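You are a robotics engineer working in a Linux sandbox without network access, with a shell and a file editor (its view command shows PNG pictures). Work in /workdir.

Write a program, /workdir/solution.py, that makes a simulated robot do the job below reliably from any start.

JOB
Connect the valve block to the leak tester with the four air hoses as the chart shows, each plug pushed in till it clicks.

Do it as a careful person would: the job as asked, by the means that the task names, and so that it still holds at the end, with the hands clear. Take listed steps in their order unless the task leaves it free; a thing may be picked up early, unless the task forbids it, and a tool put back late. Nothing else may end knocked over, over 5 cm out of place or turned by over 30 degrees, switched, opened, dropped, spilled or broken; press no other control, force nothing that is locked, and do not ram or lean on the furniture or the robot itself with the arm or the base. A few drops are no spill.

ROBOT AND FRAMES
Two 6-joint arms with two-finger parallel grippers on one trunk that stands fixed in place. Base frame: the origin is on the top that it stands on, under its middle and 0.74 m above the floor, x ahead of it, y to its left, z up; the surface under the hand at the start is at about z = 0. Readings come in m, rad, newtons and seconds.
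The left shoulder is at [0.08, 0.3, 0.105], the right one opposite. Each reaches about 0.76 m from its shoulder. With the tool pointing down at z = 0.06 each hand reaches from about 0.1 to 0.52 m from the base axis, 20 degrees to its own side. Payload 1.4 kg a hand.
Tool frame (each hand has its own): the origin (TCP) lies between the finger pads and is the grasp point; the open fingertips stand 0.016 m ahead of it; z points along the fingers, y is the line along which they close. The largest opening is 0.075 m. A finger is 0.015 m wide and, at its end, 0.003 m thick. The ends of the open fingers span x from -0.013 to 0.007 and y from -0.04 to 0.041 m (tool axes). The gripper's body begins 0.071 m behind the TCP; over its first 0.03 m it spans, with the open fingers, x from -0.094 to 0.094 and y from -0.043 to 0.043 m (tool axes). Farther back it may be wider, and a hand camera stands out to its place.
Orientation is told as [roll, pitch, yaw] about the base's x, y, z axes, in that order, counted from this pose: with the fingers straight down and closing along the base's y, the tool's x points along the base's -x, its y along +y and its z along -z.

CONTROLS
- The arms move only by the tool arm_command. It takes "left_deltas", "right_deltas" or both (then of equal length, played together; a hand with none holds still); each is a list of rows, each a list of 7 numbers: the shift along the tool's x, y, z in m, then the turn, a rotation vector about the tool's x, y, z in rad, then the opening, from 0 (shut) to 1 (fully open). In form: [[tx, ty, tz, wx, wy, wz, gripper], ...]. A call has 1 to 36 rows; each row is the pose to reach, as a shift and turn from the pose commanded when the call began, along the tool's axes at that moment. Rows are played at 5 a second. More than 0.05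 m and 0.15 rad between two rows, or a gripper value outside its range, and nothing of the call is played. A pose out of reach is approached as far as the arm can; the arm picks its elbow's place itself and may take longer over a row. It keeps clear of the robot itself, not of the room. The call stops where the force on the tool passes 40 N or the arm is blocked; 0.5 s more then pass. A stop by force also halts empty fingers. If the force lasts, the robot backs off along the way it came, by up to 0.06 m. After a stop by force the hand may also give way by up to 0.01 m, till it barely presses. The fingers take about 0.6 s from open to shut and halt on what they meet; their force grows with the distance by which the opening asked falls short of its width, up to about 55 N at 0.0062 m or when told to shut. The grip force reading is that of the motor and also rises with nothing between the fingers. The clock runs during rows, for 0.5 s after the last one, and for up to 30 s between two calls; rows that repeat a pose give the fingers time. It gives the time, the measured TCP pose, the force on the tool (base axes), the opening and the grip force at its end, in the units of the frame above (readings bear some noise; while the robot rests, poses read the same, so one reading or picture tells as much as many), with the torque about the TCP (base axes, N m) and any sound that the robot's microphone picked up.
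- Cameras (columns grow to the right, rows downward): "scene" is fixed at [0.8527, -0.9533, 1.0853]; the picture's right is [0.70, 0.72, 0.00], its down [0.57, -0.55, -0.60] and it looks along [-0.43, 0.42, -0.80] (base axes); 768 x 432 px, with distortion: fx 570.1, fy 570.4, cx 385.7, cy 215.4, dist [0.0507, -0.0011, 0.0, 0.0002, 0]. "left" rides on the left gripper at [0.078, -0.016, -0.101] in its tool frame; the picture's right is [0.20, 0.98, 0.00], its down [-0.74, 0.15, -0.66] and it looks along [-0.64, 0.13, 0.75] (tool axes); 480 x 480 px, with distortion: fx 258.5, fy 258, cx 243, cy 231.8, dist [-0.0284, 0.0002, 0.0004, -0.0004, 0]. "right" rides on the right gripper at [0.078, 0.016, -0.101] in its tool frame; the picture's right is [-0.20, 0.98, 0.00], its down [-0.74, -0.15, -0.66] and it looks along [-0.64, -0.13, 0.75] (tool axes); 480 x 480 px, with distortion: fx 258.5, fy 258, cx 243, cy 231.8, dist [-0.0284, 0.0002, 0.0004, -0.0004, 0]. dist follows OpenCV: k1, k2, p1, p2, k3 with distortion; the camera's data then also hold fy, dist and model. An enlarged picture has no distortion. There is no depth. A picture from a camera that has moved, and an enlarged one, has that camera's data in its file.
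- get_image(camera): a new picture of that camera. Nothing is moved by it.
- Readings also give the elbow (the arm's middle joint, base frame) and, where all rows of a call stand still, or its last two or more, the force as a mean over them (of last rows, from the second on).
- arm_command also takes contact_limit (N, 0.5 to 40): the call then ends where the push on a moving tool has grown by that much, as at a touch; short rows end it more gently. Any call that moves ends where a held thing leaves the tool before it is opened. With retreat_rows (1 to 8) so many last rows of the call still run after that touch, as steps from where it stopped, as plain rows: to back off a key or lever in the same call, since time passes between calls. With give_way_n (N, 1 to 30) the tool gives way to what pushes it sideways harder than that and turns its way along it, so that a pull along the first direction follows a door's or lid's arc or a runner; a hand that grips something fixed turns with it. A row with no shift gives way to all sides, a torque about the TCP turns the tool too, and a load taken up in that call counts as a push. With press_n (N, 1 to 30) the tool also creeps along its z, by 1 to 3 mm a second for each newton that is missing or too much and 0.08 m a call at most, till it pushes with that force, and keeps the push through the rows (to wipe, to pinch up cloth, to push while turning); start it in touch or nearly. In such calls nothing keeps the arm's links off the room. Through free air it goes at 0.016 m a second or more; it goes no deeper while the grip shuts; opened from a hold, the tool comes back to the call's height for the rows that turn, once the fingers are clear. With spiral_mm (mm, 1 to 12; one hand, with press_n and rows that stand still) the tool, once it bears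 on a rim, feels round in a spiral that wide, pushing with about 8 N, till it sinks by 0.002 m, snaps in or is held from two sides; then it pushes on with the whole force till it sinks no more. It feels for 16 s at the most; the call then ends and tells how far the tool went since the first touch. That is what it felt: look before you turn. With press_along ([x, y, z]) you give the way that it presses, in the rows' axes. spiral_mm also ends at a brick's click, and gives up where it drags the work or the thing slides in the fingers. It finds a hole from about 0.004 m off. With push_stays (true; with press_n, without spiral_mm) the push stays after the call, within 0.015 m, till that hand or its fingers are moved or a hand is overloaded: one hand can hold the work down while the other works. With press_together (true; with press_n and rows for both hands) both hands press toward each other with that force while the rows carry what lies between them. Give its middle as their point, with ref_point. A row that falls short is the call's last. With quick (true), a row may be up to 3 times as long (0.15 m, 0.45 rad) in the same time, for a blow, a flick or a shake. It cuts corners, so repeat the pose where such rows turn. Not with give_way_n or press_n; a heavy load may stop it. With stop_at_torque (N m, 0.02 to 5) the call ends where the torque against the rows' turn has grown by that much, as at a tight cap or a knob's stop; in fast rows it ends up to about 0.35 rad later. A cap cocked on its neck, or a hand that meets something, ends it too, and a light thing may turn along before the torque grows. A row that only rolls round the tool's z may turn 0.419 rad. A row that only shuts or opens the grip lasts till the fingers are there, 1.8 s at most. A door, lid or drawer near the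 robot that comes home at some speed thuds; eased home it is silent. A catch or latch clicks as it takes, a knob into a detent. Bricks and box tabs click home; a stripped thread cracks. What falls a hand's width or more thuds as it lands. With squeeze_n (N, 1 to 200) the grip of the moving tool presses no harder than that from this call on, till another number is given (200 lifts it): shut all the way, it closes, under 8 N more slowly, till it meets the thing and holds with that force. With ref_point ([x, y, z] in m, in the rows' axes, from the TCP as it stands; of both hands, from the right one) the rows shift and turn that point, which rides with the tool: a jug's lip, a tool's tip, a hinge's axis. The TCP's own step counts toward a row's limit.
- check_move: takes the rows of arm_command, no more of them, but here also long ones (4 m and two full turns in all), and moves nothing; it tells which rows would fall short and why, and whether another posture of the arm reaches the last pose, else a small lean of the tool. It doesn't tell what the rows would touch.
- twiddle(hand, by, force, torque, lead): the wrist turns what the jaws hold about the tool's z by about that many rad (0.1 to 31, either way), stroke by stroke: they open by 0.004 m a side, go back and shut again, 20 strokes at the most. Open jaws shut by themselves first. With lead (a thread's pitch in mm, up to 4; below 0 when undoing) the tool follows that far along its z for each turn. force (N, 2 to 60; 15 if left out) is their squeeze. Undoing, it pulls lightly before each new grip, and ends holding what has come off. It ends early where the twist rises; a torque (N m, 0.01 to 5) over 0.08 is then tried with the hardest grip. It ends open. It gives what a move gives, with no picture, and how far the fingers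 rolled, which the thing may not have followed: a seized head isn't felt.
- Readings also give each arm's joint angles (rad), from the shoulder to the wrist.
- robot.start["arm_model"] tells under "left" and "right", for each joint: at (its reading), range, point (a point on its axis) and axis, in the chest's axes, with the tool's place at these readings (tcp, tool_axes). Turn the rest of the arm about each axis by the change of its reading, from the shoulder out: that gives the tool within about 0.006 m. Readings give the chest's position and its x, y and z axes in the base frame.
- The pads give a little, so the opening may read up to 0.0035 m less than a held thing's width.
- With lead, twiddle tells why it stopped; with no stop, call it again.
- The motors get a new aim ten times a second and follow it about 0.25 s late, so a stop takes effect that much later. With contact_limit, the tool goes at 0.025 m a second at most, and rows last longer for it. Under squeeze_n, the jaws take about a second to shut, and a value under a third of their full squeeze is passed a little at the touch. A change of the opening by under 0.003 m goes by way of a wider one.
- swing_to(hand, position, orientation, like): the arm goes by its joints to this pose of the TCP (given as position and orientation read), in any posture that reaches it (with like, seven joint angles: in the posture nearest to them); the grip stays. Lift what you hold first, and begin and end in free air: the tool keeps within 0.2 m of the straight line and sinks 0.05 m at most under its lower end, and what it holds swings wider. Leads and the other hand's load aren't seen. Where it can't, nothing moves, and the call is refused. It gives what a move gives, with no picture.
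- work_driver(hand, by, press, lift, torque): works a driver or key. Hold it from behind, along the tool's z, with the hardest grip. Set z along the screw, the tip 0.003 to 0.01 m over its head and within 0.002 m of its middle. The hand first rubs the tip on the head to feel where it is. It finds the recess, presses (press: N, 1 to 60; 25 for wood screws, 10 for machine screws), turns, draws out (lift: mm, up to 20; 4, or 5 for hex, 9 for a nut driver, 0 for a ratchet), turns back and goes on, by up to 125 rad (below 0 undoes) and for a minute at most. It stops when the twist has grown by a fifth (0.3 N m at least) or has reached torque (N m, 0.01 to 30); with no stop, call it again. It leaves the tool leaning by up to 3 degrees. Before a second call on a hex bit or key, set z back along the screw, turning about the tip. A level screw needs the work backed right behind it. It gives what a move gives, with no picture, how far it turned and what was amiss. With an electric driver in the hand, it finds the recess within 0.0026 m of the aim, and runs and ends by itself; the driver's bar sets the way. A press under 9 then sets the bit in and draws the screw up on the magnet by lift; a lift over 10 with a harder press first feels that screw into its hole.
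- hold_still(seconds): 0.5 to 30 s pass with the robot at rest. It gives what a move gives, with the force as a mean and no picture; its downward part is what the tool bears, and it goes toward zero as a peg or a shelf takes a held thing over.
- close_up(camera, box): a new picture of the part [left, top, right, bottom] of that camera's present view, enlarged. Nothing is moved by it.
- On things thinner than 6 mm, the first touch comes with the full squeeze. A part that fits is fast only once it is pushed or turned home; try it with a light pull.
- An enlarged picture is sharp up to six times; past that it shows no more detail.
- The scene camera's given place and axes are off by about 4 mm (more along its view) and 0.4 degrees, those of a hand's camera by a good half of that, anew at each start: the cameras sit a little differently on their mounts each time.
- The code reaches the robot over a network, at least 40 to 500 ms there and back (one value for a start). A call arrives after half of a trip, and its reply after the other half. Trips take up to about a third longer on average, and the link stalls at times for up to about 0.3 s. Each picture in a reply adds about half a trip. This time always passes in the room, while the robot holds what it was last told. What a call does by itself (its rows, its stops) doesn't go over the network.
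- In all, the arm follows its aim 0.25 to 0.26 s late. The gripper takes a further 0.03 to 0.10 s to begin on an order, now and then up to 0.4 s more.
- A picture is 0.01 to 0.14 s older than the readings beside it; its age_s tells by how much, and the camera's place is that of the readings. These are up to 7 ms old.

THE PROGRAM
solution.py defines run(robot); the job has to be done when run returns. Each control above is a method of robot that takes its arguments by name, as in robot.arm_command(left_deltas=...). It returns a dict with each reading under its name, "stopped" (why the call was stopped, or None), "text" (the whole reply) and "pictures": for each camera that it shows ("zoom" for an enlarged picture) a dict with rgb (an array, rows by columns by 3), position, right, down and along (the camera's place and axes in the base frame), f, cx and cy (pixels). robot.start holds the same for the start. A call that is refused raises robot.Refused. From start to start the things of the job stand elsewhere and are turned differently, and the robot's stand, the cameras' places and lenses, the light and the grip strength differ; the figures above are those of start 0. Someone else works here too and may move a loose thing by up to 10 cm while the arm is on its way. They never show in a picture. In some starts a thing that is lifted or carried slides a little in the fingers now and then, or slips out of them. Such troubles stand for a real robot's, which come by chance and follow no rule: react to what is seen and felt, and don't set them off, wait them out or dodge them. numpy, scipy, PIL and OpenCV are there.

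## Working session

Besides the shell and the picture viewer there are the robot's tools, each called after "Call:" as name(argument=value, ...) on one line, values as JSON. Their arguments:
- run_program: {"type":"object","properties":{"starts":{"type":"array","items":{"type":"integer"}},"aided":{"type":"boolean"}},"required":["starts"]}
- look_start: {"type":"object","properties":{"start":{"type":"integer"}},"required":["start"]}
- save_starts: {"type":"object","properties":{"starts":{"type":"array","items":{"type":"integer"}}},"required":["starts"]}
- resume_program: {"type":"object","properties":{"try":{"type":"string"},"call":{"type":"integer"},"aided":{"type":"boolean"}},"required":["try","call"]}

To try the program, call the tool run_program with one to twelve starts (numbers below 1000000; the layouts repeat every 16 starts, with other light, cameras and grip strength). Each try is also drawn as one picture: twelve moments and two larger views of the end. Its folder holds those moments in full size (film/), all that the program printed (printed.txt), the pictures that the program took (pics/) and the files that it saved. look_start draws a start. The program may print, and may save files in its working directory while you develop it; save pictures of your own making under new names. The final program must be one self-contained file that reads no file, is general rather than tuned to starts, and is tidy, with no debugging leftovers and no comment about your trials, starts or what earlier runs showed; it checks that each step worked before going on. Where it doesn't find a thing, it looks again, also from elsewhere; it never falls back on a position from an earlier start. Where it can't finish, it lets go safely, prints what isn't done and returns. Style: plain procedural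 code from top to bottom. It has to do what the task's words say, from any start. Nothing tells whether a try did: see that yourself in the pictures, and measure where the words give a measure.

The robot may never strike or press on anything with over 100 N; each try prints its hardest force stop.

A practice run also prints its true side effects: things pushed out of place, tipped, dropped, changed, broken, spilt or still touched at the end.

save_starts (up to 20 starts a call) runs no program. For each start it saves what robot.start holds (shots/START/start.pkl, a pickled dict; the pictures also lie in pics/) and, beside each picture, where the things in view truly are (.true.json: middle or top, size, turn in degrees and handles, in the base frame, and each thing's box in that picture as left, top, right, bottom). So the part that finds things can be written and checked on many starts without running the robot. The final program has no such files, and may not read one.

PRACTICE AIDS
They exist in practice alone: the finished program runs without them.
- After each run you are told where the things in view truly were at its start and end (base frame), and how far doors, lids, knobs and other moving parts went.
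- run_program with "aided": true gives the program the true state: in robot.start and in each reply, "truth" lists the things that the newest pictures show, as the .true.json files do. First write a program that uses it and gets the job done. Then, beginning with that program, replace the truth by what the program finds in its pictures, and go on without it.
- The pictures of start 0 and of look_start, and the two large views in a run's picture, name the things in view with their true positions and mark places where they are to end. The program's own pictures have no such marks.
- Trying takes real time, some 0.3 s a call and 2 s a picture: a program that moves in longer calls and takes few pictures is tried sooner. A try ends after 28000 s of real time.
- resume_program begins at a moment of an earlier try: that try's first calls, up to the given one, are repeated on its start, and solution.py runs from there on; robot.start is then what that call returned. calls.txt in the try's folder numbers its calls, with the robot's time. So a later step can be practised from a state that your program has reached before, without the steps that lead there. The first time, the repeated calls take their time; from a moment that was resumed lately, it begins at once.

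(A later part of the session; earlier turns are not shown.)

```bash
cd /workdir/dev && cat p6_job.py; cat dbg.py x.py
```

```text
# ---------------------------------------------------------------- looking round

LOOKOUT = np.array([0, -0.1, 1.3, 1.4, np.pi / 2, 0])      # a posture high over everything on the bench


def viewpoints(bot):
    """The scene camera; then, with each arm in one posture after another, the scene's and that hand's camera."""
    yield "scene"
    for hand in HANDS[::-1]:
        for swing, twist in ((-0.6, 2), (0, 2), (0.9, 2), (0.9, -2), (0, -2), (-0.6, -2), (-1.2, -2), (-1.2, 2)):
            if travel(bot, hand, LOOKOUT + [swing, 0, 0, 0, 0, twist]):
                yield from ("scene", hand)
        park(bot, hand)


def locate_units(bot):
    for camera in viewpoints(bot):
        row = find_row(bot, camera)
        if row:
            shift, bot["row"] = levelled(bot["picture"], row)
            bot["scene shift"] = bot["scene shift"] + shift * (camera == "scene")
            return True
    return False


def learn_wiring(bot):
    """The jobs (unit, port, colour) that the chart gives, or None."""
    for camera in viewpoints(bot):
        chart, wiring = read_chart(bot, camera)
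        bot["chart"] = chart if wiring else bot["chart"] or chart
        if wiring:
            return sorted((name, ports[name], colour) for colour, ports in wiring.items() for name in PORTS)
    return None


def calibrate(bot, hand):
    """Learn from a look at a label by how much each joint truly stands off its reading."""
    arm = bot["arm"][hand]
    plans = [(plan_plugging(bot, hand, name, index, 0), name, index) for name in PORTS for index in range(4)]
    for (_, roll), name, index in sorted(plan for plan in plans if plan[0])[:3]:
        origin, axes = unit_pose(bot, name)
        position, R = plugging_pose(port_pose((origin, axes), index), usual_tip(0), 0, roll, 0.012)
        seen = travel(bot, hand, inverse(arm, position + UP * 0.04, R), RELEASE_OPENING) \
            and find_label(look(bot, hand), name, (origin + UP * 0.008, axes), position)
        if seen:
            tcp, R, points, joint_axes = forward(arm, bot["q"][hand])
            true = chained((origin, axes), relative((tcp, R), seen))
            J = np.c_[np.cross(joint_axes, tcp - points), 0.17 * joint_axes]
            miss = np.r_[true[0] - tcp, 0.17 * turn_of(true[1] @ R.T)]
            arm["at"] = arm["at"] - np.linalg.solve(J @ J.T + 0.08 ** 2 * np.eye(6), J @ miss)
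            break
    park(bot, hand)


def hidden(bot, pic, points, margin=0.005):
    """Which of the points lie behind a known thing, as the picture sees them."""
    return np.any([behind_box((pic["position"] - origin) @ axes, (points - origin) @ axes, low - margin, high + margin)
                   for (origin, axes), low, high in obstacles(bot)], axis=0)


def plugs_among(bot, pic, image, places, colour, margin):
    """The loose plugs at any of the places, best first; image tells where the picture shows their colour."""
    pixels = project(pic, places)
    likely = in_view(pic, pixels) & (sample(image, pixels) > 0.4)
    for name, index in (port for port, fastened in bot["done"].items() if fastened == colour):
        plug = placed(port_pose(unit_pose(bot, name), index), AHEAD * 0.015)
        likely &= np.linalg.norm(pixels - project(pic, plug), axis=-1) > 0.035 * pixels_per_metre(pic, plug)
    places = places[likely]
    return [{"score": score, "centre": centre, "heading": heading, "colour": colour, "width": PLUG_WIDTH, "behind": 0}
            for score, centre, heading in find_plugs(pic, image, places[~hidden(bot, pic, places, margin)])]


def survey(bot, camera):
    """Find the loose plugs, and map where the hoses lie."""
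    pic = look(bot, camera)
    if camera == "scene":
        bot["chart"] = search_chart(pic) or bot["chart"]
    cells = bot["cells"] = placed(bot["row"], bench_grid(*MAP_AREA, 0.004 - PORT_HEIGHT, MAP_CELL))
    bot["map"] = {colour: np.zeros(cells.shape[:2], np.float32) for colour in COLOURS}
    bot["unseen"], found = np.ones(cells.shape[:2], bool), []
    for half in (cells[:len(cells) // 2 + 20], cells[len(cells) // 2 - 20:]):
        zoom = zoom_on(bot, camera, pic, half[::20, ::20].reshape(-1, 3))
        pixels = project(zoom, cells)
        seen = in_view(zoom, pixels) & ~hidden(bot, zoom, cells)
        bot["unseen"] &= ~seen
        for colour, image in colour_maps(zoom).items():
            bot["map"][colour] = np.maximum(bot["map"][colour], sample(image, pixels) * seen)
            found += plugs_among(bot, zoom, image, half + UP * (PLUG_HEIGHT - 0.004), colour, 0.005)
    for plug, missed in itertools.product(found, bot["missed"]):
        if plug["colour"] == missed["colour"] and np.linalg.norm(plug["centre"] - missed["centre"]) < 0.025:
            plug["score"] -= 0.08
    bot["plugs"] = {colour: [] for colour in COLOURS}
    for plug in sorted(found, key=lambda plug: -plug["score"]):
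        known = bot["plugs"][plug["colour"]]
        loose = 2 - list(bot["done"].values()).count(plug["colour"])
        apart = all(np.linalg.norm(plug["centre"] - other["centre"]) > 0.02 for other in known)
        if len(known) < loose and apart and plug["score"] > 0.6:
            known.append(plug)
    bot["across"] = {colour: lying_on(bot, colour) for colour in COLOURS}


def check_ports(bot):
    """Strike off the plugs that no camera shows in their ports any more."""
    doubtful = dict(bot["done"])
    body = np.mgrid[0.006:0.022:0.005, -0.008:0.009:0.002, -0.004:0.005:0.004].reshape(3, 4, -1).T
    for camera in viewpoints(bot) if doubtful else []:
        pic = zoom_on(bot, camera, look(bot, camera), placed(bot["row"], box_corners((0, -0.22, 0), (0.04, 0.22, 0))))
        maps = colour_maps(pic)
        for (name, index), colour in list(doubtful.items()):
            pixels = project(pic, placed(port_pose(unit_pose(bot, name), index), body))
            if (sample(maps[colour], pixels) * in_view(pic, pixels)).mean(1).max() > 0.8:
                del doubtful[name, index]
        if not doubtful:
            break
    bot["done"] = {port: colour for port, colour in bot["done"].items() if port not in doubtful}


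def sight(bot, hand, thing, radius):
    """The thing as the hand's camera sees it within radius of where it is expected, or None."""
    pic, centre = look(bot, hand), thing["centre"]
    image = colour_maps(pic)[thing["colour"]]
    if thing["width"] == PLUG_WIDTH:
        places = bench_grid(centre - radius, centre + radius, PLUG_HEIGHT, 0.002)
        plugs = [plug for plug in plugs_among(bot, pic, image, places, thing["colour"], -0.008) if plug["score"] > 0.62]
        return max(plugs, key=lambda plug: plug["score"] - 2 * np.linalg.norm(plug["centre"] - centre), default=None)
    bend, aside = combinations(np.radians(np.arange(-24, 25, 4)), np.arange(-radius, radius, 0.001))
    along, across = combinations(np.linspace(-0.012, 0.012, 9), np.linspace(-0.004, 0.004, 5))
    headings = thing["heading"] + bend
    centres = centre + level(thing["heading"] + np.pi / 2) * aside[:, None]
    strips = centres[:, None] + level(headings)[:, None] * along[:, None] \
        + level(headings + np.pi / 2)[:, None] * across[:, None]
    shown = sample(image, project(pic, strips)).mean(1) - 2 * np.abs(aside)
    return dict(thing, centre=centres[shown.argmax()], heading=headings[shown.argmax()]) if shown.max() > 0.3 else None


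def gripped_plug(bot, hand, colour):
    """The gripped plug's tip in the tool's frame, its pitch and how far its face stands ahead of the TCP, or None."""
    pic = zoom_on(bot, hand, bot["robot"].start["pictures"][hand], placed(
        read_pose(bot["robot"].start, hand), box_corners((-0.018, -0.022, 0.003), (0.038, 0.022, 0.012))))
    tool = bot["pose"][hand]
    plug, share = find_held_plug(pic, tool, -GRIP_PITCH)
    body, tip = sample(colour_maps(pic)[colour], project(pic, placed(chained(tool, plug), [
        [[-0.003, side, -0.007] for side in (-0.002, 0, 0.002)], [[ahead, 0, 0] for ahead in (0.009, 0.012, 0.014)]])))
    if share < 0.4 or body.mean() < 0.25 or tip.min() > 0.4:
        return None
    ray = plug[0] - bot["arm"][hand]["camera"]
    ahead = plug[0][0] + ray[0] / ray[2] * (0.0095 - plug[0][2])
    return placed(plug, AHEAD * PLUG_TIP), np.arcsin(plug[1][2, 0]), ahead


# ---------------------------------------------------------------- handling

AIM_OFFSETS = 0.001 * np.array([[0, 0, 0.8], [0, 0, 2.2], [0, 1.4, 0.8], [0, -1.4, 0.8], [0, 0, -0.8]])
CARRY_HEIGHT = 0.07


def holds(bot, hand, width):
    return width - 0.003 < bot["reading"][hand + "_opening"] < width + 0.0025


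def let_go(bot, hand, opening):
    """Open the fingers over the bench, lifting the hand by as much as the lower one sinks."""
    position, R = bot["pose"][hand]
    lift = 0.003 + abs(R[2, 1]) * (opening - bot["reading"][hand + "_opening"]) / 2
    play(bot, hand, [resting(bot, hand) + inverse(bot["arm"][hand], position + UP * lift, R) - bot["q"][hand]], opening)


def grip_on_bench(bot, hand, position, R, width):
    """Lower the hand till its fingers touch the bench, and shut them. Returns whether they hold that width."""
    if not nudge(bot, hand, position, R, 0.005, learn=False):
        return False
    sinking = inverse(bot["arm"][hand], position - UP * 0.005, R) - inverse(bot["arm"][hand], position, R)
    for _ in range(4):
        height = bot["pose"][hand][0][2]
        if not play_route(bot, hand, [bot["aim"][hand] + sinking]):
            return False
        if bot["pose"][hand][0][2] > height - 0.002:
            break
    slant = abs(R[2, 1]) * (bot["opening"][hand] - width) / 2      # closing lifts the lower finger by this much
    if slant > 0.001:
        play(bot, hand, [bot["aim"][hand] + sinking * slant / 0.005], width + 0.005)
    set_opening(bot, hand, 0.0 if width == PLUG_WIDTH else width - 0.005)
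    return holds(bot, hand, width)


def take(bot, grip):
    """Go to the thing, centre the hand over it by its camera, and grip it."""
    hand, thing, (position, R) = grip["hand"], grip["thing"], grip["pose"]
    arm = bot["arm"][hand]
    if not travel(bot, hand, inverse(arm, position + UP * HOVER, R), grip["opening"]):
        return False
    for radius in (0.05, 0.02, 0.015):
        seen = sight(bot, hand, thing, radius)
        if seen is None:
            bot["missed"].append(grip["thing"])
            return False
        twist = wrap(2 * (seen["heading"] - thing["heading"])) / 2
        options = turns(UP, twist * np.linspace(1, 0, 5)) @ R
        places = bench_pose(seen["centre"], options, grip["opening"])
        fits = slack(arm, inverse(arm, places, options) + ELBOW_RESERVE / 2) > 0.02
        if not fits.any():
            return False
        thing, position, R = seen, places[fits.argmax()], options[fits.argmax()]
        if clearance(arm, inverse(arm, position, R), grip["opening"], obstacles(bot)) < -0.015:
            return False
        if radius < 0.05 and np.linalg.norm((position - bot["pose"][hand][0])[:2]) < 0.003:
            break
        if not nudge(bot, hand, position + UP * 0.022, R, 0.015):
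            return False
    return grip_on_bench(bot, hand, position, R, thing["width"])


def settle_grip(bot, hand, job):
    """Check how the plug lies in the fingers, and grip it anew till that suits. Returns what gripped_plug does."""
    name, index, colour = job
    for again in (True, True, False):
        held = gripped_plug(bot, hand, colour)
        if held is None:
            return None
        _, pitch, ahead = held
        plugging = plan_plugging(bot, hand, name, index, pitch)
        if plugging and (plugging[0] < 0.8 or not again) and 0.011 < ahead < 0.023:
            return held
        centre = placed(bot["pose"][hand], [ahead - PLUG_BODY / 2, 0, 0.009]) * [1, 1, 0] + UP * PLUG_HEIGHT
        R = bot["pose"][hand][1] @ turns(SIDE, GRIP_PITCH - pitch)
        position = bench_pose(centre, R, RELEASE_OPENING)
        if not again:
            return None
        let_go(bot, hand, RELEASE_OPENING)
        if not (nudge(bot, hand, position + UP * 0.008, R, 0.005) and grip_on_bench(bot, hand, position, R, PLUG_WIDTH)):
            return None


def lay_down(bot, hand, thing, position, R):
    """Carry what the hand holds to that pose on the bench, and let go of it there."""
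    above = inverse(bot["arm"][hand], over(position, thing), R)
    carried = rise(bot, hand, CARRY_HEIGHT) and travel(bot, hand, above)
    if carried and holds(bot, hand, thing["width"]) and nudge(bot, hand, position + UP * 0.012, R, 0.015):
        nudge(bot, hand, position, R, 0.005, learn=False)
    set_opening(bot, hand, thing["width"] + 0.012)


def sight_port(bot, task):
    """Bring the task's port up to date from the unit's label. Returns whether that was seen."""
    pic = look(bot, task["hand"])
    seen = find_label(pic, task["name"], task["unit"], bot["pose"][task["hand"]][0])
    if seen:
        task["unit"], task["port"] = seen, port_pose(seen, task["index"])
    return bool(seen)


def tip_place(bot, task):
    """Where the plug's tip is, from the point that is aimed at and along the port's axes."""
    return (placed(bot["pose"][task["hand"]], task["tip"]) - task["port"][0]) @ task["port"][1] - task["offset"]


def pose_at(task, gap):
    """Tool pose that puts the plug's tip that far in front of the port."""
    port = placed(task["port"], task["offset"]), task["port"][1]
    return plugging_pose(port, task["tip"], task["pitch"], task["roll"], gap)


def draw_near(bot, task):
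    """Approach the unit till its label comes into view."""
    return any(nudge(bot, task["hand"], *pose_at(task, gap)) and sight_port(bot, task) for gap in (0.022, 0.012, 0.004))


def line_up(bot, task):
    """Bring the plug's tip before the middle of the port, and then up to it."""
    hand = task["hand"]
    for gap in (0.008, 0.004, 0.003, 0.003):
        if not nudge(bot, hand, *pose_at(task, gap)):
            return False
        sight_port(bot, task)
        miss = tip_place(bot, task)
        if miss[0] < 0.006 and np.linalg.norm(miss[1:]) < 0.0012:
            break
    done = nudge(bot, hand, *pose_at(task, -0.002), 0.004, learn=False)
    task["lead"] = bot["aim"][hand] - bot["q"][hand]
    return done


def bear(bot, task, q, force):
    """Rest at these joint angles and push along the port's axis; below zero it pulls. Returns tip_place."""
    point, axes = task["port"]
    play_route(bot, task["hand"], [lean(bot["arm"][task["hand"]], q, point, axes @ AHEAD * -force)] * 2)
    sight_port(bot, task)
    return tip_place(bot, task)


def joints_at(bot, task, gap):
    return inverse(bot["arm"][task["hand"]], *pose_at(task, gap))


def edge_to_middle(bot, task):
    """Rest the tip lightly on the unit's face, and edge it toward the point aimed at till it is there or sinks in."""
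    for _ in range(8):
        miss = bear(bot, task, joints_at(bot, task, -0.004) + task["lead"], 2)
        off = np.linalg.norm(miss[1:])
        if miss[0] < -0.0035 or off < 0.0008:
            break
        position, R = pose_at(task, -0.004)
        step = task["port"][1] @ (miss * [0, -1, -1]) / off * np.clip(off, 0.0015, 0.003)
        task["lead"] += inverse(bot["arm"][task["hand"]], position + step, R) - joints_at(bot, task, -0.004)


def push_home(bot, task):
    """Push the plug in till it clicks, and try it with a light pull. Returns whether it is fast."""
    hand, clicks = task["hand"], bot["clicks"]
    for task["offset"] in AIM_OFFSETS:
        edge_to_middle(bot, task)
        for force in (3, 7, 11, 15, 19, 23):
            gap = bear(bot, task, joints_at(bot, task, -PLUG_TIP) + task["lead"], force)[0]
            if bot["clicks"] > clicks or (force > 10 and gap > -0.005):
                break
        if bot["clicks"] > clicks or gap < -0.005 or not holds(bot, hand, PLUG_WIDTH):
            break
    gap = bear(bot, task, resting(bot, hand), 0)[0]
    if bot["clicks"] == clicks and gap > 0.002 - PLUG_TIP:
        return False
    home = resting(bot, hand)
    if bear(bot, task, home, -6)[0] > gap + 0.006:
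        return False
    play_route(bot, hand, [lean(bot["arm"][hand], home, task["port"][0], task["port"][1] @ AHEAD * -5)] * 2 + [home])
    return True


def back_off(bot, task):
    """Draw the plug straight out of the port and clear of it."""
    gap = tip_place(bot, task)[0]
    for force in (-4, -8, -12, -16):
        if gap < -0.001:
            gap = bear(bot, task, joints_at(bot, task, gap + 0.005) + bot["lag"][task["hand"]].mean(0), force)[0]
    nudge(bot, task["hand"], *pose_at(task, 0.032), learn=False)


def plug_in(bot, hand, job, held):
    """Carry the gripped plug to its port and push it in. Returns whether it is fast there."""
    name, index, colour = job
    expected = unit_pose(bot, name)
    task = {"hand": hand, "name": name, "index": index, "unit": expected, "port": port_pose(expected, index),
            "tip": held[0], "pitch": held[1], "roll": plan_plugging(bot, hand, name, index, held[1])[1],
            "offset": AIM_OFFSETS[0]}
    position, R = pose_at(task, STAND_OFF)
    if not (rise(bot, hand, CARRY_HEIGHT) and travel(bot, hand, inverse(bot["arm"][hand], position + UP * 0.025, R))):
        return False
    for _ in range(3):
        held = holds(bot, hand, PLUG_WIDTH) and gripped_plug(bot, hand, colour)
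        plugging = held and 0.009 < held[2] < 0.026 and plan_plugging(bot, hand, name, index, held[1])
        if not plugging:
            return False
        task.update(tip=held[0], pitch=held[1], roll=plugging[1], offset=AIM_OFFSETS[0])
        found = draw_near(bot, task)
        if found and line_up(bot, task) and push_home(bot, task):
            return True
        back_off(bot, task)
        if not found:
            break
    return False


def leave_plug(bot, hand):
    """Let go of a plug that is in, and draw the fingers off it."""
    set_opening(bot, hand, RELEASE_OPENING)
    position, R = bot["pose"][hand]
    nudge(bot, hand, position - R[:, 2] * 0.025 + UP * 0.015 + bot["row"][1] @ AHEAD * 0.015, R, learn=False)


def put_back(bot, grip, job):
    """After a step that failed, lay down what the hand still holds where it is handy."""
    hand, width = grip["hand"], grip["thing"]["width"]
    if bot["pose"][hand][0][2] > 0.035 and bot["opening"][hand] < width and holds(bot, hand, width):
        position, R = bot["pose"][hand]
        thing = dict(grip["thing"], centre=position * [1, 1, 0], heading=heading_of(R[:, 0]) - grip["flip"])
        laying = plan_laying(bot, dict(grip, thing=thing), handy_places(bot, job))
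        lay_down(bot, hand, thing, *(laying[1] if laying else grip["pose"]))
    else:
        let_go(bot, hand, max(bot["reading"][hand + "_opening"], width) + 0.009)


def do_step(bot, job, way, grip, laying):
    """Returns whether the step worked. It ends with the hand empty and parked."""
    hand = grip["hand"]
    worked = take(bot, grip)
    if worked and way == "plug in":
        held = settle_grip(bot, hand, job)
        worked = bool(held) and plug_in(bot, hand, job, held)
    if not worked:
        put_back(bot, grip, job)
        rise(bot, hand)
    elif way == "plug in":
        bot["done"][job[:2]] = job[2]
        leave_plug(bot, hand)
    else:
        lay_down(bot, hand, grip["thing"], *laying)
        rise(bot, hand)
    if worked:
        bot["missed"] = []
    park(bot, hand)
    return worked


def next_step(bot, jobs, tries):
    """The next step for a plug that some camera shows, on a hose that is begun if there is one; else any step."""
    begun = [job for job in jobs if job[2] in bot["done"].values()]
    for camera in viewpoints(bot):
        survey(bot, camera)
        step = plan_step(bot, begun or jobs, tries)
        if step and tries.count(step[:2]) < 4:
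            return step
    survey(bot, "scene")
    return plan_step(bot, jobs, tries, blind=True)


def run(robot):
    bot = make_bot(robot)
    for hand in HANDS:
        reset_aim(bot, hand)
        play_route(bot, hand, [bot["aim"][hand] - [0, 0.4, 0, 0, 0, 0]], RELEASE_OPENING)
        park(bot, hand)
    wiring = locate_units(bot) and learn_wiring(bot)
    if not wiring:
        print("Not done: no hose is connected; the", "chart" if bot["row"] else "units", "could not be made out.")
        return
    for hand in HANDS:
        calibrate(bot, hand)
    jobs, tries = wiring, []
    while jobs and len(tries) < 40:
        step = next_step(bot, jobs, tries)
        if step is None:
            break
        tries.append(step[:2])
        park_both(bot)
        do_step(bot, *step)
        check_ports(bot)
        jobs = [job for job in wiring if job[:2] not in bot["done"]]
    park_both(bot)
    for name, index, colour in jobs:
        print(f"Not done: the {colour} hose is not in port {PORTS[name][index]} of the {name}.")
    if not jobs:
        print("All four hoses are connected.")


import builtins, pickle, time, traceback
LOG=open('log.txt','w'); T0=time.time()
def log(*a): builtins.print(*a,file=LOG,flush=True)
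def mm(v): return (np.asarray(v)*1000).round(1).tolist()
def deg(R): return np.degrees(turn_of(R)).round(1).tolist()
NSNAP=[0]; TRUTH={}; NCALL=[0]; STEPS=[0]; MAXSTEPS=99
_call=call; LAST={}; _look=look
def look(bot,camera,box=None):
    p=_look(bot,camera,box); NSNAP[0]+=1; name='%03d_%s%s'%(NSNAP[0],camera[0],'' if box is None else 'z'); q=dict(p); q.pop('rgb')
    pickle.dump(dict(pic=q,read={k:v for k,v in bot['reading'].items() if k not in('pictures','arm_model','truth')},truth=LAST['r'].get('truth'),mount=bot['mount'],shift=np.zeros(3),row=bot['row'],chart=bot['chart'],done=dict(bot['done']),at={h:bot['arm'][h]['at'] for h in HANDS}),open(name+'.pkl','wb'))
    cv2.imwrite(name+'.png',p['rgb'][:,:,::-1]); log('    #%d pic'%NCALL[0],name,'')
    if any('snap' not in e and 'heard' in e for e in LAST['extra']): log('!! ',LAST['extra'])
    return p
def call(bot,control,**a):
    t=time.time(); r=_call(bot,control,**a); NCALL[0]+=1
    if r.get('truth'): TRUTH['now']=r['truth']
    extra=[l[:230] for l in r['text'].split('\n') if not l.startswith(('left_','right_','chest','clock','right joints','left joints','stops so far'))]
    if control in('get_image','close_up'): LAST.update(r=r,extra=extra)
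    else:
        h=a.get('hand') or ('left' if 'left_deltas' in a else 'right')
        log('    #%d t=%.1f (%.0fs) %s %s n=%d'%(NCALL[0],r['clock'],time.time()-t,control[:5],h[0],len(a.get(h+'_deltas',[]))),mm(bot['pose'][h][0]),'F',r[h+'_force'],'op',r[h+'_opening'],extra or '')
        if any('snap' not in e and not e.startswith('hardest press') for e in extra): log('!! ',extra)
    return r
_nudge=nudge
def nudge(bot,hand,position,R,*a,**k):
    q0=bot['q'][hand]; ok=_nudge(bot,hand,position,R,*a,**k); p,A=bot['pose'][hand]; q=inverse(bot['arm'][hand],p,A)
    log('      nudge miss',mm(p-position),deg(A@R.T),'dq',((q-q0)*1000).round().astype(int).tolist(),'trail',((bot['aim'][hand]-q)*1000).round().astype(int).tolist(),'q',q.round(2).tolist())
    return ok
def true_near(p):
    T=[t for t in TRUTH.get('now',[]) if t['name'].endswith('hose plug')]
    t=min(T,key=lambda t:np.linalg.norm(np.array(t['centre'])-p),default=None)
    return ('true',t['name'][0],mm(t['centre']),t['tilt']) if t else ''
def watch(name,show,indent='  '):
    f=globals()[name]
    def g(*a,**k):
        r=f(*a,**k)
        try: log(indent+name,*show(r,*a))
        except Exception: log(indent+name,'?',traceback.format_exc()[-200:])
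        return r
    globals()[name]=g
def thing_s(t): return t and '%s %s %d deg %.2f b%.2f'%(t['colour'],mm(t['centre'][:2]),np.degrees(t['heading']),t.get('score',0),t['behind'])
def pose_s(R): return 'R(h,p,r)=%s'%np.degrees(Rotation.from_matrix(R@TOOL_DOWN).as_euler('ZXY'))[[0,2,1]].__add__([180,0,0]).round().tolist()
watch('locate_units',lambda r,bot:[r,bot['row'] and mm(bot['row'][0]),bot['row'] and deg(bot['row'][1]),mm(bot['scene shift'])],'')
watch('calibrate',lambda r,bot,h:[h,((UPRIGHT-bot['arm'][h]['at'])*1000).round().tolist()],'')
watch('learn_wiring',lambda r,bot:[r,bot['chart'] and mm(bot['chart'][0])],'')
watch('survey',lambda r,bot,c:[c]+['%s(%d,%d,%d,%.2f)'%(k[0],*(1000*p['centre'][:2]),np.degrees(p['heading']),p['score']) for k,v in bot['plugs'].items() for p in v]+['%s<%s'%(k[0],''.join(c[0] for c in v)) for k,v in bot['across'].items() if v],'')
watch('plan_step',lambda r,*a:[r and (r[:2],r[2]['hand'],'cost %.2f op %.3f'%(r[2]['cost'],r[2]['opening']),thing_s(r[2]['thing']),pose_s(r[2]['pose'][1]),'-> roll %d'%np.degrees(r[3]) if r[1]=='plug in' else '-> %s %s'%(mm(r[3][0]),pose_s(r[3][1])))],'')
watch('sight',lambda r,bot,h,t,rad:[thing_s(r),true_near(t['centre'])])
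watch('grip_on_bench',lambda r,bot,h,p,*a:[r,bot['reading'][h+'_opening'],'dz',mm(bot['pose'][h][0]-p),'F',bot['reading'][h+'_force']])
watch('find_held_plug',lambda r,*a:[mm(r[0][0]),deg(r[0][1]),'share %.2f'%r[1]],'    ')
watch('gripped_plug',lambda r,*a:[r and 'tip %s pitch %.1f ahead %.1f'%(mm(r[0]),np.degrees(r[1]),r[2]*1000)])
watch('sight_port',lambda r,bot,t:[r,mm(tip_place(bot,t)),'unit',mm(t['unit'][0]),deg(t['unit'][1]),'roll %d'%np.degrees(t['roll']),true_near(bot['pose'][t['hand']][0])])
watch('find_label',lambda r,*a:['%.2f n%d'%(max(SH),len(SH)),SH.clear() or ''],'    ')
SH=[]
_fl=fit_label
def fit_label(*a):
    r=_fl(*a)
    if len(a)>3: SH.append(r[1])
    return r
watch('bear',lambda r,bot,t,p,f:[f,mm(r),bot['reading'][t['hand']+'_force'],'clicks',bot['clicks']])
for n in('take','line_up','push_home','plug_in','put_back','lay_down'): watch(n,lambda r,*a:[r],' ')
watch('check_ports',lambda r,bot:[len(bot['done'])],'')
watch('travel',lambda r,*a:[r],'    ')
watch('do_step',lambda r,bot,*a:[r,'t=%.0f real=%.0f call=%d'%(bot['reading']['clock'],time.time()-T0,NCALL[0])],'')
BOT=[]; _mb=make_bot
def make_bot(r):
    BOT.append(_mb(r)); return BOT[0]
_next=next_step
def next_step(*a):
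    STEPS[0]+=1
    return _next(*a) if STEPS[0]<=MAXSTEPS else None
_run=run
def run(robot):
    try:
        _run(robot); survey(BOT[0],'scene'); log('final')
    except Exception: log(traceback.format_exc()); builtins.print('crashed')
MAXSTEPS=22
```

```bash
cd /workdir/dev && ./st.sh 020_start52 020_start44; grep -h calibrate ../runs/020_start*/log.txt; ./step.sh 020_start52 11 1
```

```text
== 020_start52
 1 t1 r plug l c1.45 (572,-38,90) b00 [260 20 -20]>299,42,160,6,0 g!0.0 FAIL t=57 =30
 2 v2 r plug r c3.09 (579,-648,272) b00 [102 -35 20]>398,-630,60,-35,0 g OK t=98 =52
 3 t1 r hose r c0.29 (573,-179,90) b12 [90 10 10]>369,4,140,-4,18 {stopped in row 1 (right hand): the held } g!0.0019 FAIL t=131 =69
 4 t1 r plug l c2.43 (577,-62,90) b00 [100 -35 20]>273,74,140,-35,0 nosight FAIL t=150 =79
 5 t1 r hose r c0.29 (579,-181,84) b12 [84 10 10]>369,4,140,-4,18 g OK t=184 =98
 6 v2 r in r c1.00 (418,-443,259) b00 [259 3 0]>-12 g P OK t=229 =138
 7 t1 r in r c0.24 (322,54,119) b00 [125 3 10]>10 g P OK t=277 =187
 8 t2 g in r c1.79 (546,-139,111) b00 [106 3 20]>17 g P OK t=321 =230
 9 v4 g in r c0.44 (464,-683,245) b00 [246 3 -15]>-12 g P OK t=367 =275
10 v1 b in r c0.40 (448,-550,276) b00 [261 3 0]>-12 g P OK t=411 =317
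11 t3 b in l c0.15 (386,31,105) b00 [100 3 5]>-37 g!0.0 FAIL t=433 =335
12 t3 b in l c0.20 (396,31,103) b00 [103 3 10]>-37 g g!0.0001 FAIL t=464 =360
13 t3 b plug l c0.03 (416,34,96) b00 [96 -5 0]>336,11,120,-5,0 g!0.0001 FAIL t=488 =378
14 t3 b in l c0.20 (427,34,94) b00 [94 3 10]>-37 g!0.0 FAIL t=513 =397
15 t3 b plug l c0.07 (440,34,90) b00 [90 -5 5]>336,11,120,-5,0 g!0.0002 FAIL t=538 =415
16 t3 b in l c0.20 (451,34,86) b00 [86 3 10]>-37 g!0.0002 FAIL t=564 =434
17 t3 b hose l c0.13 (447,-6,90) b04 [90 -10 5]>358,-26,120,-10,0 g!0.0012 {left hand out of reach, approached as fa} FAIL t=588 =453
18 t3 b plug l c0.13 (458,33,92) b00 [92 -5 5]>336,11,120,-5,0 g OK t=618 =476
--25 t3 b hose r c0.05 (358,-44,122) b04 [303 0 -5]>322,-42,280,0,0 g OK t=715 =524
26 t3 b plug r c0.05 (307,9,105) b00 [285 0 -5]>330,14,300,-0,-18 g OK t=747 =545
------------48 t3 b in r c0.26 (331,16,115) b00 [121 3 5]>17 g P OK t=968 =704
49 v3 y plug r c0.53 (344,-747,270) b00 [90 -25 0]>377,-646,60,-25,0 g OK t=1000 =727
== 020_start44
 1 t1 r plug l c0.98 (512,-66,75) b00 [245 5 -20]>302,28,160,5,0 g OK t=65 =35
 2 v4 g in r c0.11 (529,-461,270) b00 [270 3 -5]>-12 g P OK t=113 =75
 3 t2 g plug l c0.01 (430,124,290) b00 [111 0 0]>275,-29,60,-14,18 g OK t=148 =97
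 4 t2 g in r c0.06 (287,1,268) b00 [268 3 -5]>17 g noplug FAIL t=175 =113
 5 t2 g in r c0.03 (286,1,272) b00 [272 3 0]>17 g noplug FAIL t=202 =129
 6 t2 g in r c0.01 (284,1,279) b00 [279 3 0]>17 g noplug FAIL t=231 =148
 7 t2 g in r c0.01 (282,-2,294) b00 [294 3 0]>17 g noplug FAIL t=260 =166
 8 t2 g plug r c0.00 (281,-0,294) b00 [294 0 0]>480,-240,220,-14,0 g OK t=292 =185
- 9 t2 g hose r c0.58 (596,-307,-32) b28 [148 -25 5]>428,-101,100,-11,18 nosight FAIL t=512 =312
-10 t2 g plug r c1.46 (598,-339,4) b00 [184 -25 -5]>459,-271,260,-25,0 nosight FAIL t=588 =358
-11 t2 g hose r c0.58 (596,-307,-32) b28 [148 -25 5]>428,-101,100,-11,18 nosight FAIL t=813 =485
-12 t2 g hose r c0.58 (596,-307,-32) b28 [148 -25 5]>428,-101,100,-11,18 nosight FAIL t=1039 =612
-13 t2 g hose r c0.58 (596,-307,-32) b28 [148 -25 5]>428,-101,100,-11,18 nosight FAIL t=1270 =739
-14 t2 g hose r c0.58 (596,-307,-32) b28 [148 -25 5]>428,-101,100,-11,18 nosight FAIL t=1484 =866
-15 t2 g hose r c0.58 (596,-307,-32) b28 [148 -25 5]>428,-101,100,-11,18 nosight FAIL t=1720 =993
-16 t2 g plug r c1.62 (650,-283,69) b00 [239 -25 -20]>479,-241,260,-25,0 nosight FAIL t=1908 =1089
-17 t2 g hose r c0.58 (594,-306,-31) b28 [149 -25 5]>428,-100,100,-11,18 nosight FAIL t=2146 =1216
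-18 v2 r in r c1.08 (474,-449,285) b00 [275 3 5]>-12 g P OK t=2420 =1377
19 t1 r plug l c0.23 (320,61,55) b00 [46 0 0]>299,41,100,0,0 g OK t=2455 =1400
20 t1 r in r c0.22 (310,28,272) b00 [272 3 -10]>12 g noplug FAIL t=2481 =1417
-21 t1 r in r c1.42 (308,39,94) b00 [119 3 5]>12 g P OK t=2575 =1482
-22 t4 y in l c0.35 (412,7,103) b00 [98 3 10]>-29 g P OK t=2816 =1646
calibrate left [-9.0, 22.0, -12.0, 11.0, 3.0, -65.0]
calibrate right [4.0, 4.0, -2.0, -15.0, 10.0, -5.0]
calibrate left [33.0, -7.0, 4.0, -21.0, 28.0, -16.0]
calibrate right [-31.0, 1.0, 2.0, 11.0, -36.0, 8.0]
calibrate left [-34.0, 50.0, -40.0, 19.0, -5.0, -32.0]
calibrate right [-31.0, 28.0, -37.0, 9.0, -3.0, -23.0]
calibrate left [17.0, 11.0, -7.0, -31.0, 8.0, -32.0]
calibrate right [-17.0, -1.0, 8.0, -12.0, -9.0, -33.0]
calibrate left [-28.0, -20.0, 46.0, 51.0, -30.0, -14.0]
calibrate right [15.0, -17.0, 20.0, -4.0, -14.0, 39.0]
calibrate left [21.0, 4.0, 1.0, -1.0, 15.0, 24.0]
calibrate right [-10.0, -11.0, 14.0, 33.0, 33.0, -58.0]
calibrate left [-19.0, -9.0, 21.0, 32.0, 17.0, -13.0]
calibrate right [-4.0, 44.0, -46.0, 55.0, -12.0, -34.0]
calibrate left [9.0, 63.0, -59.0, -2.0, 38.0, 0.0]
calibrate right [-75.0, 25.0, -16.0, 16.0, -37.0, -91.0]
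calibrate left [8.0, -29.0, 40.0, -1.0, 5.0, 6.0]
calibrate right [-11.0, 12.0, 1.0, 15.0, -16.0, 24.0]
calibrate left [-16.0, 10.0, 2.0, 3.0, -2.0, -45.0]
calibrate right [-8.0, 28.0, -23.0, 20.0, 1.0, -12.0]
calibrate left [-20.0, 6.0, 17.0, 3.0, -18.0, -44.0]
calibrate right [6.0, 13.0, -10.0, 17.0, 0.0, 13.0]
calibrate left [-28.0, 15.0, 1.0, -6.0, -3.0, -52.0]
calibrate right [17.0, 36.0, -37.0, -19.0, 6.0, 35.0]
plan_step (((tester,2,blue),plug in),left,cost 0.15 op 0.033,blue [385.6,31.4] 105 deg 0.81 b0.00,R(h,p,r)=[100.0,3.0,5.0],-> roll -37)
    #323 t=417.5 (4s) arm_c l n=12 [389.8,21.0,71.1] F [-4.0,4.0,-0.9] op 0.033
  136_l sight blue [392.9,41.0] 103 deg 0.96 b0.00 (true,b,[384.0,39.0,8.0],90)
    #325 t=419.8 (2s) arm_c l n=4 [397.5,31.4,39.2] F [2.6,-4.5,0.7] op 0.033
  137_l sight blue [395.7,38.3] 105 deg 0.94 b0.00 (true,b,[384.0,39.0,8.0],90)
    #327 t=421.6 (2s) arm_c l n=2 [399.4,29.0,43.1] F [-3.4,3.4,-1.3] op 0.033
  138_l sight blue [394.1,40.2] 105 deg 0.94 b0.00 (true,b,[384.0,39.0,8.0],90)
    #329 t=423.4 (1s) arm_c l n=2 [400.8,29.9,48.7] F [4.1,-4.4,1.1] op 0.033
    #330 t=425.6 (2s) arm_c l n=8 [401.5,31.0,28.4] F [-2.0,1.7,2.1] op 0.033
    #331 t=426.4 (1s) arm_c l n=1 [401.4,31.1,28.1] F [-0.8,-0.4,3.7] op 0.033
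    #332 t=427.4 (2s) arm_c l n=1 [404.1,29.6,29.7] F [-0.9,-0.1,6.4] op 0.0
  grip_on_bench False 0.0 dz [10.2,-6.7,12.0] F [-0.9,-0.1,6.4]
 take False
    #333 t=428.7 (2s) arm_c l n=1 [411.1,26.8,38.1] F [-2.8,2.6,-0.3] op 0.0238
 put_back None
    #334 t=430.1 (1s) arm_c l n=4 [416.5,22.5,97.3] F [-5.3,4.3,-2.4] op 0.0238
    #335 t=433.4 (3s) arm_c l n=10 [237.5,294.9,203.7] F [-0.3,-1.1,1.8] op 0.0238
do_step False t=433 real=1001 call=335
```

```bash
cd /workdir/dev && ./step.sh 020_start52 11 2; ./step.sh 020_start52 13 2;  ./step.sh 020_start52 3 2
```

```text
plan_step (((tester,2,blue),plug in),left,cost 0.15 op 0.033,blue [385.6,31.4] 105 deg 0.81 b0.00,R(h,p,r)=[100.0,3.0,5.0],-> roll -37)
    #323 t=417.5 (4s) arm_c l n=12 [389.8,21.0,71.1] F [-4.0,4.0,-0.9] op 0.033
    travel True
  136_l sight blue [392.9,41.0] 103 deg 0.96 b0.00 (true,b,[384.0,39.0,8.0],90)
    #325 t=419.8 (2s) arm_c l n=4 [397.5,31.4,39.2] F [2.6,-4.5,0.7] op 0.033
      nudge miss [5.0,-5.6,-0.5] [-0.8,-0.1,0.1] dq [-19,-8,147,-133,4,-94] trail [-6,-51,75,-44,16,-26] q [0.75,0.78,1.08,1.29,1.66,-0.62]
  137_l sight blue [395.7,38.3] 105 deg 0.94 b0.00 (true,b,[384.0,39.0,8.0],90)
    #327 t=421.6 (2s) arm_c l n=2 [399.4,29.0,43.1] F [-3.4,3.4,-1.3] op 0.033
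      nudge miss [3.9,-5.4,3.4] [-0.1,0.0,0.1] dq [0,39,-81,56,7,36] trail [-7,-10,59,-21,18,12] q [0.75,0.82,1.0,1.35,1.67,-0.59]
  138_l sight blue [394.1,40.2] 105 deg 0.94 b0.00 (true,b,[384.0,39.0,8.0],90)
    #329 t=423.4 (1s) arm_c l n=2 [400.8,29.9,48.7] F [4.1,-4.4,1.1] op 0.033
      nudge miss [6.9,-6.4,8.9] [-1.4,-1.5,-0.3] dq [-2,-42,49,-45,1,-10] trail [-8,-50,73,-41,15,-21] q [0.75,0.78,1.05,1.3,1.67,-0.6]
    #330 t=425.6 (2s) arm_c l n=8 [401.5,31.0,28.4] F [-2.0,1.7,2.1] op 0.033
      nudge miss [7.6,-5.3,10.7] [-1.4,-1.8,0.6] dq [-3,3,75,-82,3,12] trail [-6,6,66,-39,10,4] q [0.75,0.78,1.13,1.22,1.67,-0.58]
    #331 t=426.4 (1s) arm_c l n=1 [401.4,31.1,28.1] F [-0.8,-0.4,3.7] op 0.033
    #332 t=427.4 (2s) arm_c l n=1 [404.1,29.6,29.7] F [-0.9,-0.1,6.4] op 0.0
  grip_on_bench False 0.0 dz [10.2,-6.7,12.0] F [-0.9,-0.1,6.4]
 take False
    #333 t=428.7 (2s) arm_c l n=1 [411.1,26.8,38.1] F [-2.8,2.6,-0.3] op 0.0238
 put_back None
    #334 t=430.1 (1s) arm_c l n=4 [416.5,22.5,97.3] F [-5.3,4.3,-2.4] op 0.0238
      nudge miss [5.4,-4.3,9.2] [-1.2,-1.3,-0.0] dq [-1,20,-272,222,0,-1] trail [1,-8,53,-14,-7,-3] q [0.75,0.8,0.82,1.44,1.69,-0.59]
    #335 t=433.4 (3s) arm_c l n=10 [237.5,294.9,203.7] F [-0.3,-1.1,1.8] op 0.0238
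    travel True
do_step False t=433 real=1001 call=335
plan_step (((tester,2,blue),move plug),left,cost 0.03 op 0.031,blue [416.1,34.3] 96 deg 0.80 b0.00,R(h,p,r)=[96.0,-5.0,0.0],-> [336.2,10.9,20.5] R(h,p,r)=[120.0,-5.0,0.0]
    #366 t=471.8 (5s) arm_c l n=11 [413.6,34.5,73.0] F [-3.9,4.6,-2.0] op 0.0311
    travel True
  153_l sight blue [424.6,38.6] 96 deg 0.94 b0.00 (true,b,[416.0,41.0,8.0],90)
    #368 t=474.1 (2s) arm_c l n=4 [430.7,30.2,50.7] F [0.6,-1.2,1.2] op 0.0311
      nudge miss [5.9,-5.9,12.3] [-1.5,-2.0,0.2] dq [-15,-2,92,-145,-7,-47] trail [-8,12,59,-34,-11,-26] q [0.66,0.8,0.98,1.29,1.5,-0.75]
  154_l sight blue [424.3,41.6] 96 deg 0.93 b0.00 (true,b,[416.0,41.0,8.0],90)
    #370 t=476.2 (1s) arm_c l n=3 [431.7,33.5,44.1] F [-1.0,-0.7,1.3] op 0.0311
      nudge miss [7.1,-5.7,5.6] [-1.1,-1.2,-0.0] dq [-8,16,-2,3,-6,-11] trail [-7,-1,76,-39,-9,-25] q [0.65,0.81,0.98,1.29,1.5,-0.77]
  155_l sight blue [424.2,41.6] 96 deg 0.92 b0.00 (true,b,[416.0,41.0,8.0],90)
    #372 t=478.0 (2s) arm_c l n=2 [431.8,33.9,44.2] F [1.4,-0.8,-1.3] op 0.0311
      nudge miss [7.4,-5.3,5.7] [-1.2,-1.2,-0.0] dq [-1,1,-2,0,-2,-1] trail [-5,-58,73,-39,-6,-23] q [0.65,0.81,0.98,1.28,1.5,-0.77]
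    #373 t=480.0 (2s) arm_c l n=7 [431.8,32.0,29.1] F [4.5,-2.5,2.0] op 0.0311
      nudge miss [7.4,-7.2,12.6] [-1.2,-2.0,0.0] dq [6,-6,70,-76,8,7] trail [5,-46,77,-46,13,9] q [0.65,0.81,1.05,1.21,1.51,-0.76]
    #374 t=480.8 (1s) arm_c l n=1 [431.3,31.9,28.8] F [3.8,-2.8,3.7] op 0.0311
    #375 t=481.8 (2s) arm_c l n=1 [433.1,30.5,34.5] F [2.0,-0.8,0.5] op 0.0001
  grip_on_bench False 0.0001 dz [8.7,-8.7,18.0] F [2.0,-0.8,0.5]
 take False
    #376 t=483.1 (1s) arm_c l n=1 [439.3,26.6,42.4] F [-2.8,2.0,-1.9] op 0.0242
 put_back None
    #377 t=484.5 (1s) arm_c l n=4 [445.6,21.4,104.0] F [-4.5,3.2,-2.7] op 0.0242
      nudge miss [6.2,-5.2,11.6] [-1.3,-1.7,-0.1] dq [1,41,-317,239,1,-1] trail [2,-12,68,-18,5,-3] q [0.65,0.82,0.73,1.43,1.51,-0.76]
    #378 t=487.8 (3s) arm_c l n=11 [238.1,292.3,204.1] F [-1.4,-0.2,0.9] op 0.0242
    travel True
do_step False t=488 real=1097 call=378
plan_step (((tester,0,red),move hose),right,cost 0.29 op 0.022,red [573.4,-178.9] 90 deg 0.00 b0.12,R(h,p,r)=[90.0,10.0,10.0],-> [369.3,4.5,36.1] R(h,p,r)=[140.0,-4.0,18.
    #56 t=115.2 (8s) arm_c r n=14 [568.4,-190.7,69.6] F [-6.5,-0.4,-1.4] op 0.0227
    travel True
  021_r sight red [582.4,-178.8] 82 deg 0.00 b0.12 (true,g,[504.0,-82.0,8.0],90)
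    #58 t=116.8 (1s) arm_c r n=4 [581.6,-184.0,43.8] F [5.1,-0.5,0.2] op 0.0227
      nudge miss [2.6,0.3,3.3] [-0.4,-0.8,0.4] dq [21,-8,130,-154,24,168] trail [7,-38,17,-15,10,19] q [0.12,0.85,1.0,1.08,1.46,1.83]
  022_r sight red [580.4,-178.6] 78 deg 0.00 b0.12 (true,r,[575.0,-55.0,8.0],90)
    #60 t=118.2 (1s) arm_c r n=2 [576.4,-184.6,40.9] F [5.5,0.1,0.4] op 0.0227
      nudge miss [-0.3,-0.8,0.4] [0.2,-0.0,-0.5] dq [6,-40,81,-38,7,91] trail [9,-33,7,-10,12,12] q [0.12,0.8,1.09,1.03,1.47,1.92]
  023_r sight red [580.4,-178.6] 78 deg 0.00 b0.12 (true,g,[504.0,-82.0,8.0],90)
    #62 t=120.2 (2s) arm_c r n=6 [575.5,-183.9,18.9] F [-0.2,0.1,1.4] op 0.0227
      nudge miss [-1.2,-0.2,0.4] [-0.1,0.2,0.2] dq [4,23,42,-56,4,-10] trail [9,22,9,-17,11,-9] q [0.12,0.82,1.14,0.97,1.47,1.91]
    #63 t=121.0 (1s) arm_c r n=1 [577.8,-183.7,17.6] F [0.4,-0.4,0.6] op 0.0227
    #64 t=122.2 (2s) arm_c r n=1 [577.7,-183.5,16.0] F [0.8,-0.3,1.0] op 0.0115
    #65 t=123.5 (3s) arm_c r n=1 [579.0,-183.2,18.1] F [-0.8,-0.3,0.2] op 0.0019 [stopped in row 1 (right hand): the held thing left the tool; the commanded pose is now t
!!  [stopped in row 1 (right hand): the held thing left the tool; the commanded pose is now the measured one]
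    #66 t=124.3 (1s) swing r n=0 [579.2,-183.7,18.2] F [-1.3,-0.5,0.0] op 0.0019
  grip_on_bench False 0.0019 dz [2.5,0.1,-0.3] F [-1.3,-0.5,0.0]
 take False
    #67 t=125.6 (1s) arm_c r n=1 [579.0,-183.7,18.5] F [-0.3,0.6,-0.6] op 0.0161
 put_back None
    #68 t=127.0 (1s) arm_c r n=4 [576.6,-184.3,65.1] F [0.0,-0.7,-2.4] op 0.0161
      nudge miss [-2.4,-0.6,-3.3] [0.0,0.6,-0.0] dq [-1,-19,-155,185,-2,-1] trail [2,-33,-11,11,0,0] q [0.12,0.8,0.99,1.13,1.47,1.91]
    #69 t=130.8 (3s) arm_c r n=14 [229.8,-299.2,197.1] F [-0.2,0.1,0.8] op 0.0161
    travel True
do_step False t=131 real=254 call=69
```

```bash
cd /workdir/dev && head -24 ../runs/020_start52/log.txt | cut -c1-220; head -8 ../runs/020_start52/calls.txt | cut -c1-300; ./step.sh 020_start52 1 2; grep -n "swing" ../runs/020_start52/log.txt | cut -c1-200
```

```text
    #1 t=0.8 (1s) swing l n=0 [397.5, 293.2, 113.4] F [0.4, 0.1, -0.7] op 0.0753 
    #2 t=2.0 (1s) arm_c l n=3 [374.6, 293.2, 235.1] F [-1.6, 0.2, -0.9] op 0.0238 
    #3 t=3.9 (2s) arm_c l n=6 [227.3, 296.8, 201.3] F [0.2, -0.4, 2.0] op 0.0238 
    travel True
    #4 t=4.8 (1s) swing r n=0 [187.2, -630.7, 116.4] F [-0.5, 0.5, 0.1] op 0.075 
    #5 t=6.0 (1s) arm_c r n=3 [173.0, -603.2, 246.8] F [0.1, 0.4, 1.6] op 0.0242 
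    #6 t=8.5 (2s) arm_c r n=9 [225.7, -302.1, 198.7] F [0.5, -0.9, 1.8] op 0.0242 
    travel True
    #7 pic 001_s 
    #8 pic 002_sz 
locate_units True [315.6, -302.1, 45.0] [0.0, 0.0, 0.1] [0.3, -0.4, 0.8]
    #9 pic 003_s 
    #10 pic 004_sz 
learn_wiring [('tester', 0, 'red'), ('tester', 1, 'green'), ('tester', 2, 'blue'), ('tester', 3, 'yellow'), ('valve', 0, 'blue'), ('valve', 1, 'red'), ('valve', 2, 'yellow'), ('valve', 3, 'green')] [118.0, -730.0, 115.0]
    #11 t=18.8 (4s) arm_c l n=12 [352.6, -103.0, 87.0] F [-4.0, 2.9, -2.3] op 0.0238 
    travel True
    #12 pic 005_l 
    find_label 0.99 n4 
    #13 t=23.1 (3s) arm_c l n=12 [240.2, 294.2, 204.6] F [1.2, -1.1, 1.0] op 0.0238 
    travel True
calibrate left [17.0, 11.0, -7.0, -31.0, 8.0, -32.0]
    #14 t=26.8 (3s) arm_c r n=14 [364.9, -123.5, 99.6] F [0.5, -0.8, 1.0] op 0.0242 
    travel True
    #15 pic 006_r 
1 0.8 s swing_to
2 2.0 s arm_command
3 3.9 s arm_command
4 4.8 s swing_to
5 6.0 s arm_command
6 8.5 s arm_command
7 8.6 s get_image
8 11.2 s close_up
plan_step (((tester,0,red),move plug),left,cost 1.45 op 0.034,red [572.3,-38.2] 90 deg 0.78 b0.00,R(h,p,r)=[260.0,20.0,-20.0],-> [298.8,41.5,25.3] R(h,p,r)=[160.0,6.0,0.0
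    #20 t=42.5 (8s) arm_c l n=13 [562.0,-19.3,74.7] F [-5.7,2.4,-1.6] op 0.0348
    travel True
  010_l sight red [570.0,-45.6] 92 deg 0.97 b0.00 (true,r,[572.0,-32.0,8.0],90)
    #22 t=44.5 (2s) arm_c l n=4 [565.9,-36.1,55.4] F [2.7,-1.2,1.7] op 0.0348
      nudge miss [-0.2,-0.2,11.4] [-0.1,-0.9,0.3] dq [30,-39,184,-187,19,91] trail [5,1,8,-20,7,15] q [0.44,0.97,0.84,0.91,1.35,1.91]
  011_l sight red [573.6,-45.2] 90 deg 0.98 b0.00 (true,r,[572.0,-32.0,8.0],90)
    #24 t=47.4 (2s) arm_c l n=8 [570.2,-36.5,24.5] F [-4.2,1.4,-1.1] op 0.0348
      nudge miss [0.2,-1.1,2.5] [-0.1,-0.4,-0.1] dq [-8,73,-20,-29,-23,-48] trail [-10,29,-17,-15,-18,-18] q [0.43,1.04,0.82,0.88,1.32,1.87]
    #25 t=48.2 (1s) arm_c l n=1 [572.4,-37.8,26.2] F [-1.9,-0.8,1.0] op 0.0348
    #26 t=49.5 (1s) arm_c l n=1 [573.5,-38.2,24.6] F [-0.3,-0.5,1.1] op 0.0199
    #27 t=50.5 (1s) arm_c l n=1 [573.6,-38.4,24.8] F [-0.5,0.2,1.2] op 0.0
  grip_on_bench False 0.0 dz [3.6,-3.0,2.8] F [-0.5,0.2,1.2]
 take False
    #28 t=51.8 (1s) arm_c l n=1 [572.9,-39.0,26.7] F [-1.5,-0.2,-0.4] op 0.0242
 put_back None
    #29 t=53.2 (1s) arm_c l n=4 [575.5,-39.2,66.4] F [1.7,-2.1,-0.2] op 0.0242
      nudge miss [2.7,-0.3,-10.3] [0.2,0.1,0.0] dq [-1,49,-253,209,1,-2] trail [-2,6,-19,37,-5,-3] q [0.43,1.09,0.56,1.07,1.31,1.86]
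    #30 t=56.7 (2s) arm_c l n=13 [236.9,290.5,203.2] F [-0.8,0.0,1.9] op 0.0242
    travel True
do_step False t=57 real=123 call=30
1:    #1 t=0.8 (1s) swing l n=0 [397.5, 293.2, 113.4] F [0.4, 0.1, -0.7] op 0.0753 
5:    #4 t=4.8 (1s) swing r n=0 [187.2, -630.7, 116.4] F [-0.5, 0.5, 0.1] op 0.075 
123:    #66 t=124.3 (1s) swing r n=0 [579.2, -183.7, 18.2] F [-1.3, -0.5, 0.0] op 0.0019 
943:    #452 t=583.9 (1s) swing l n=0 [455.0, -4.5, 43.5] F [1.2, -1.5, 0.3] op 0.0152 
```

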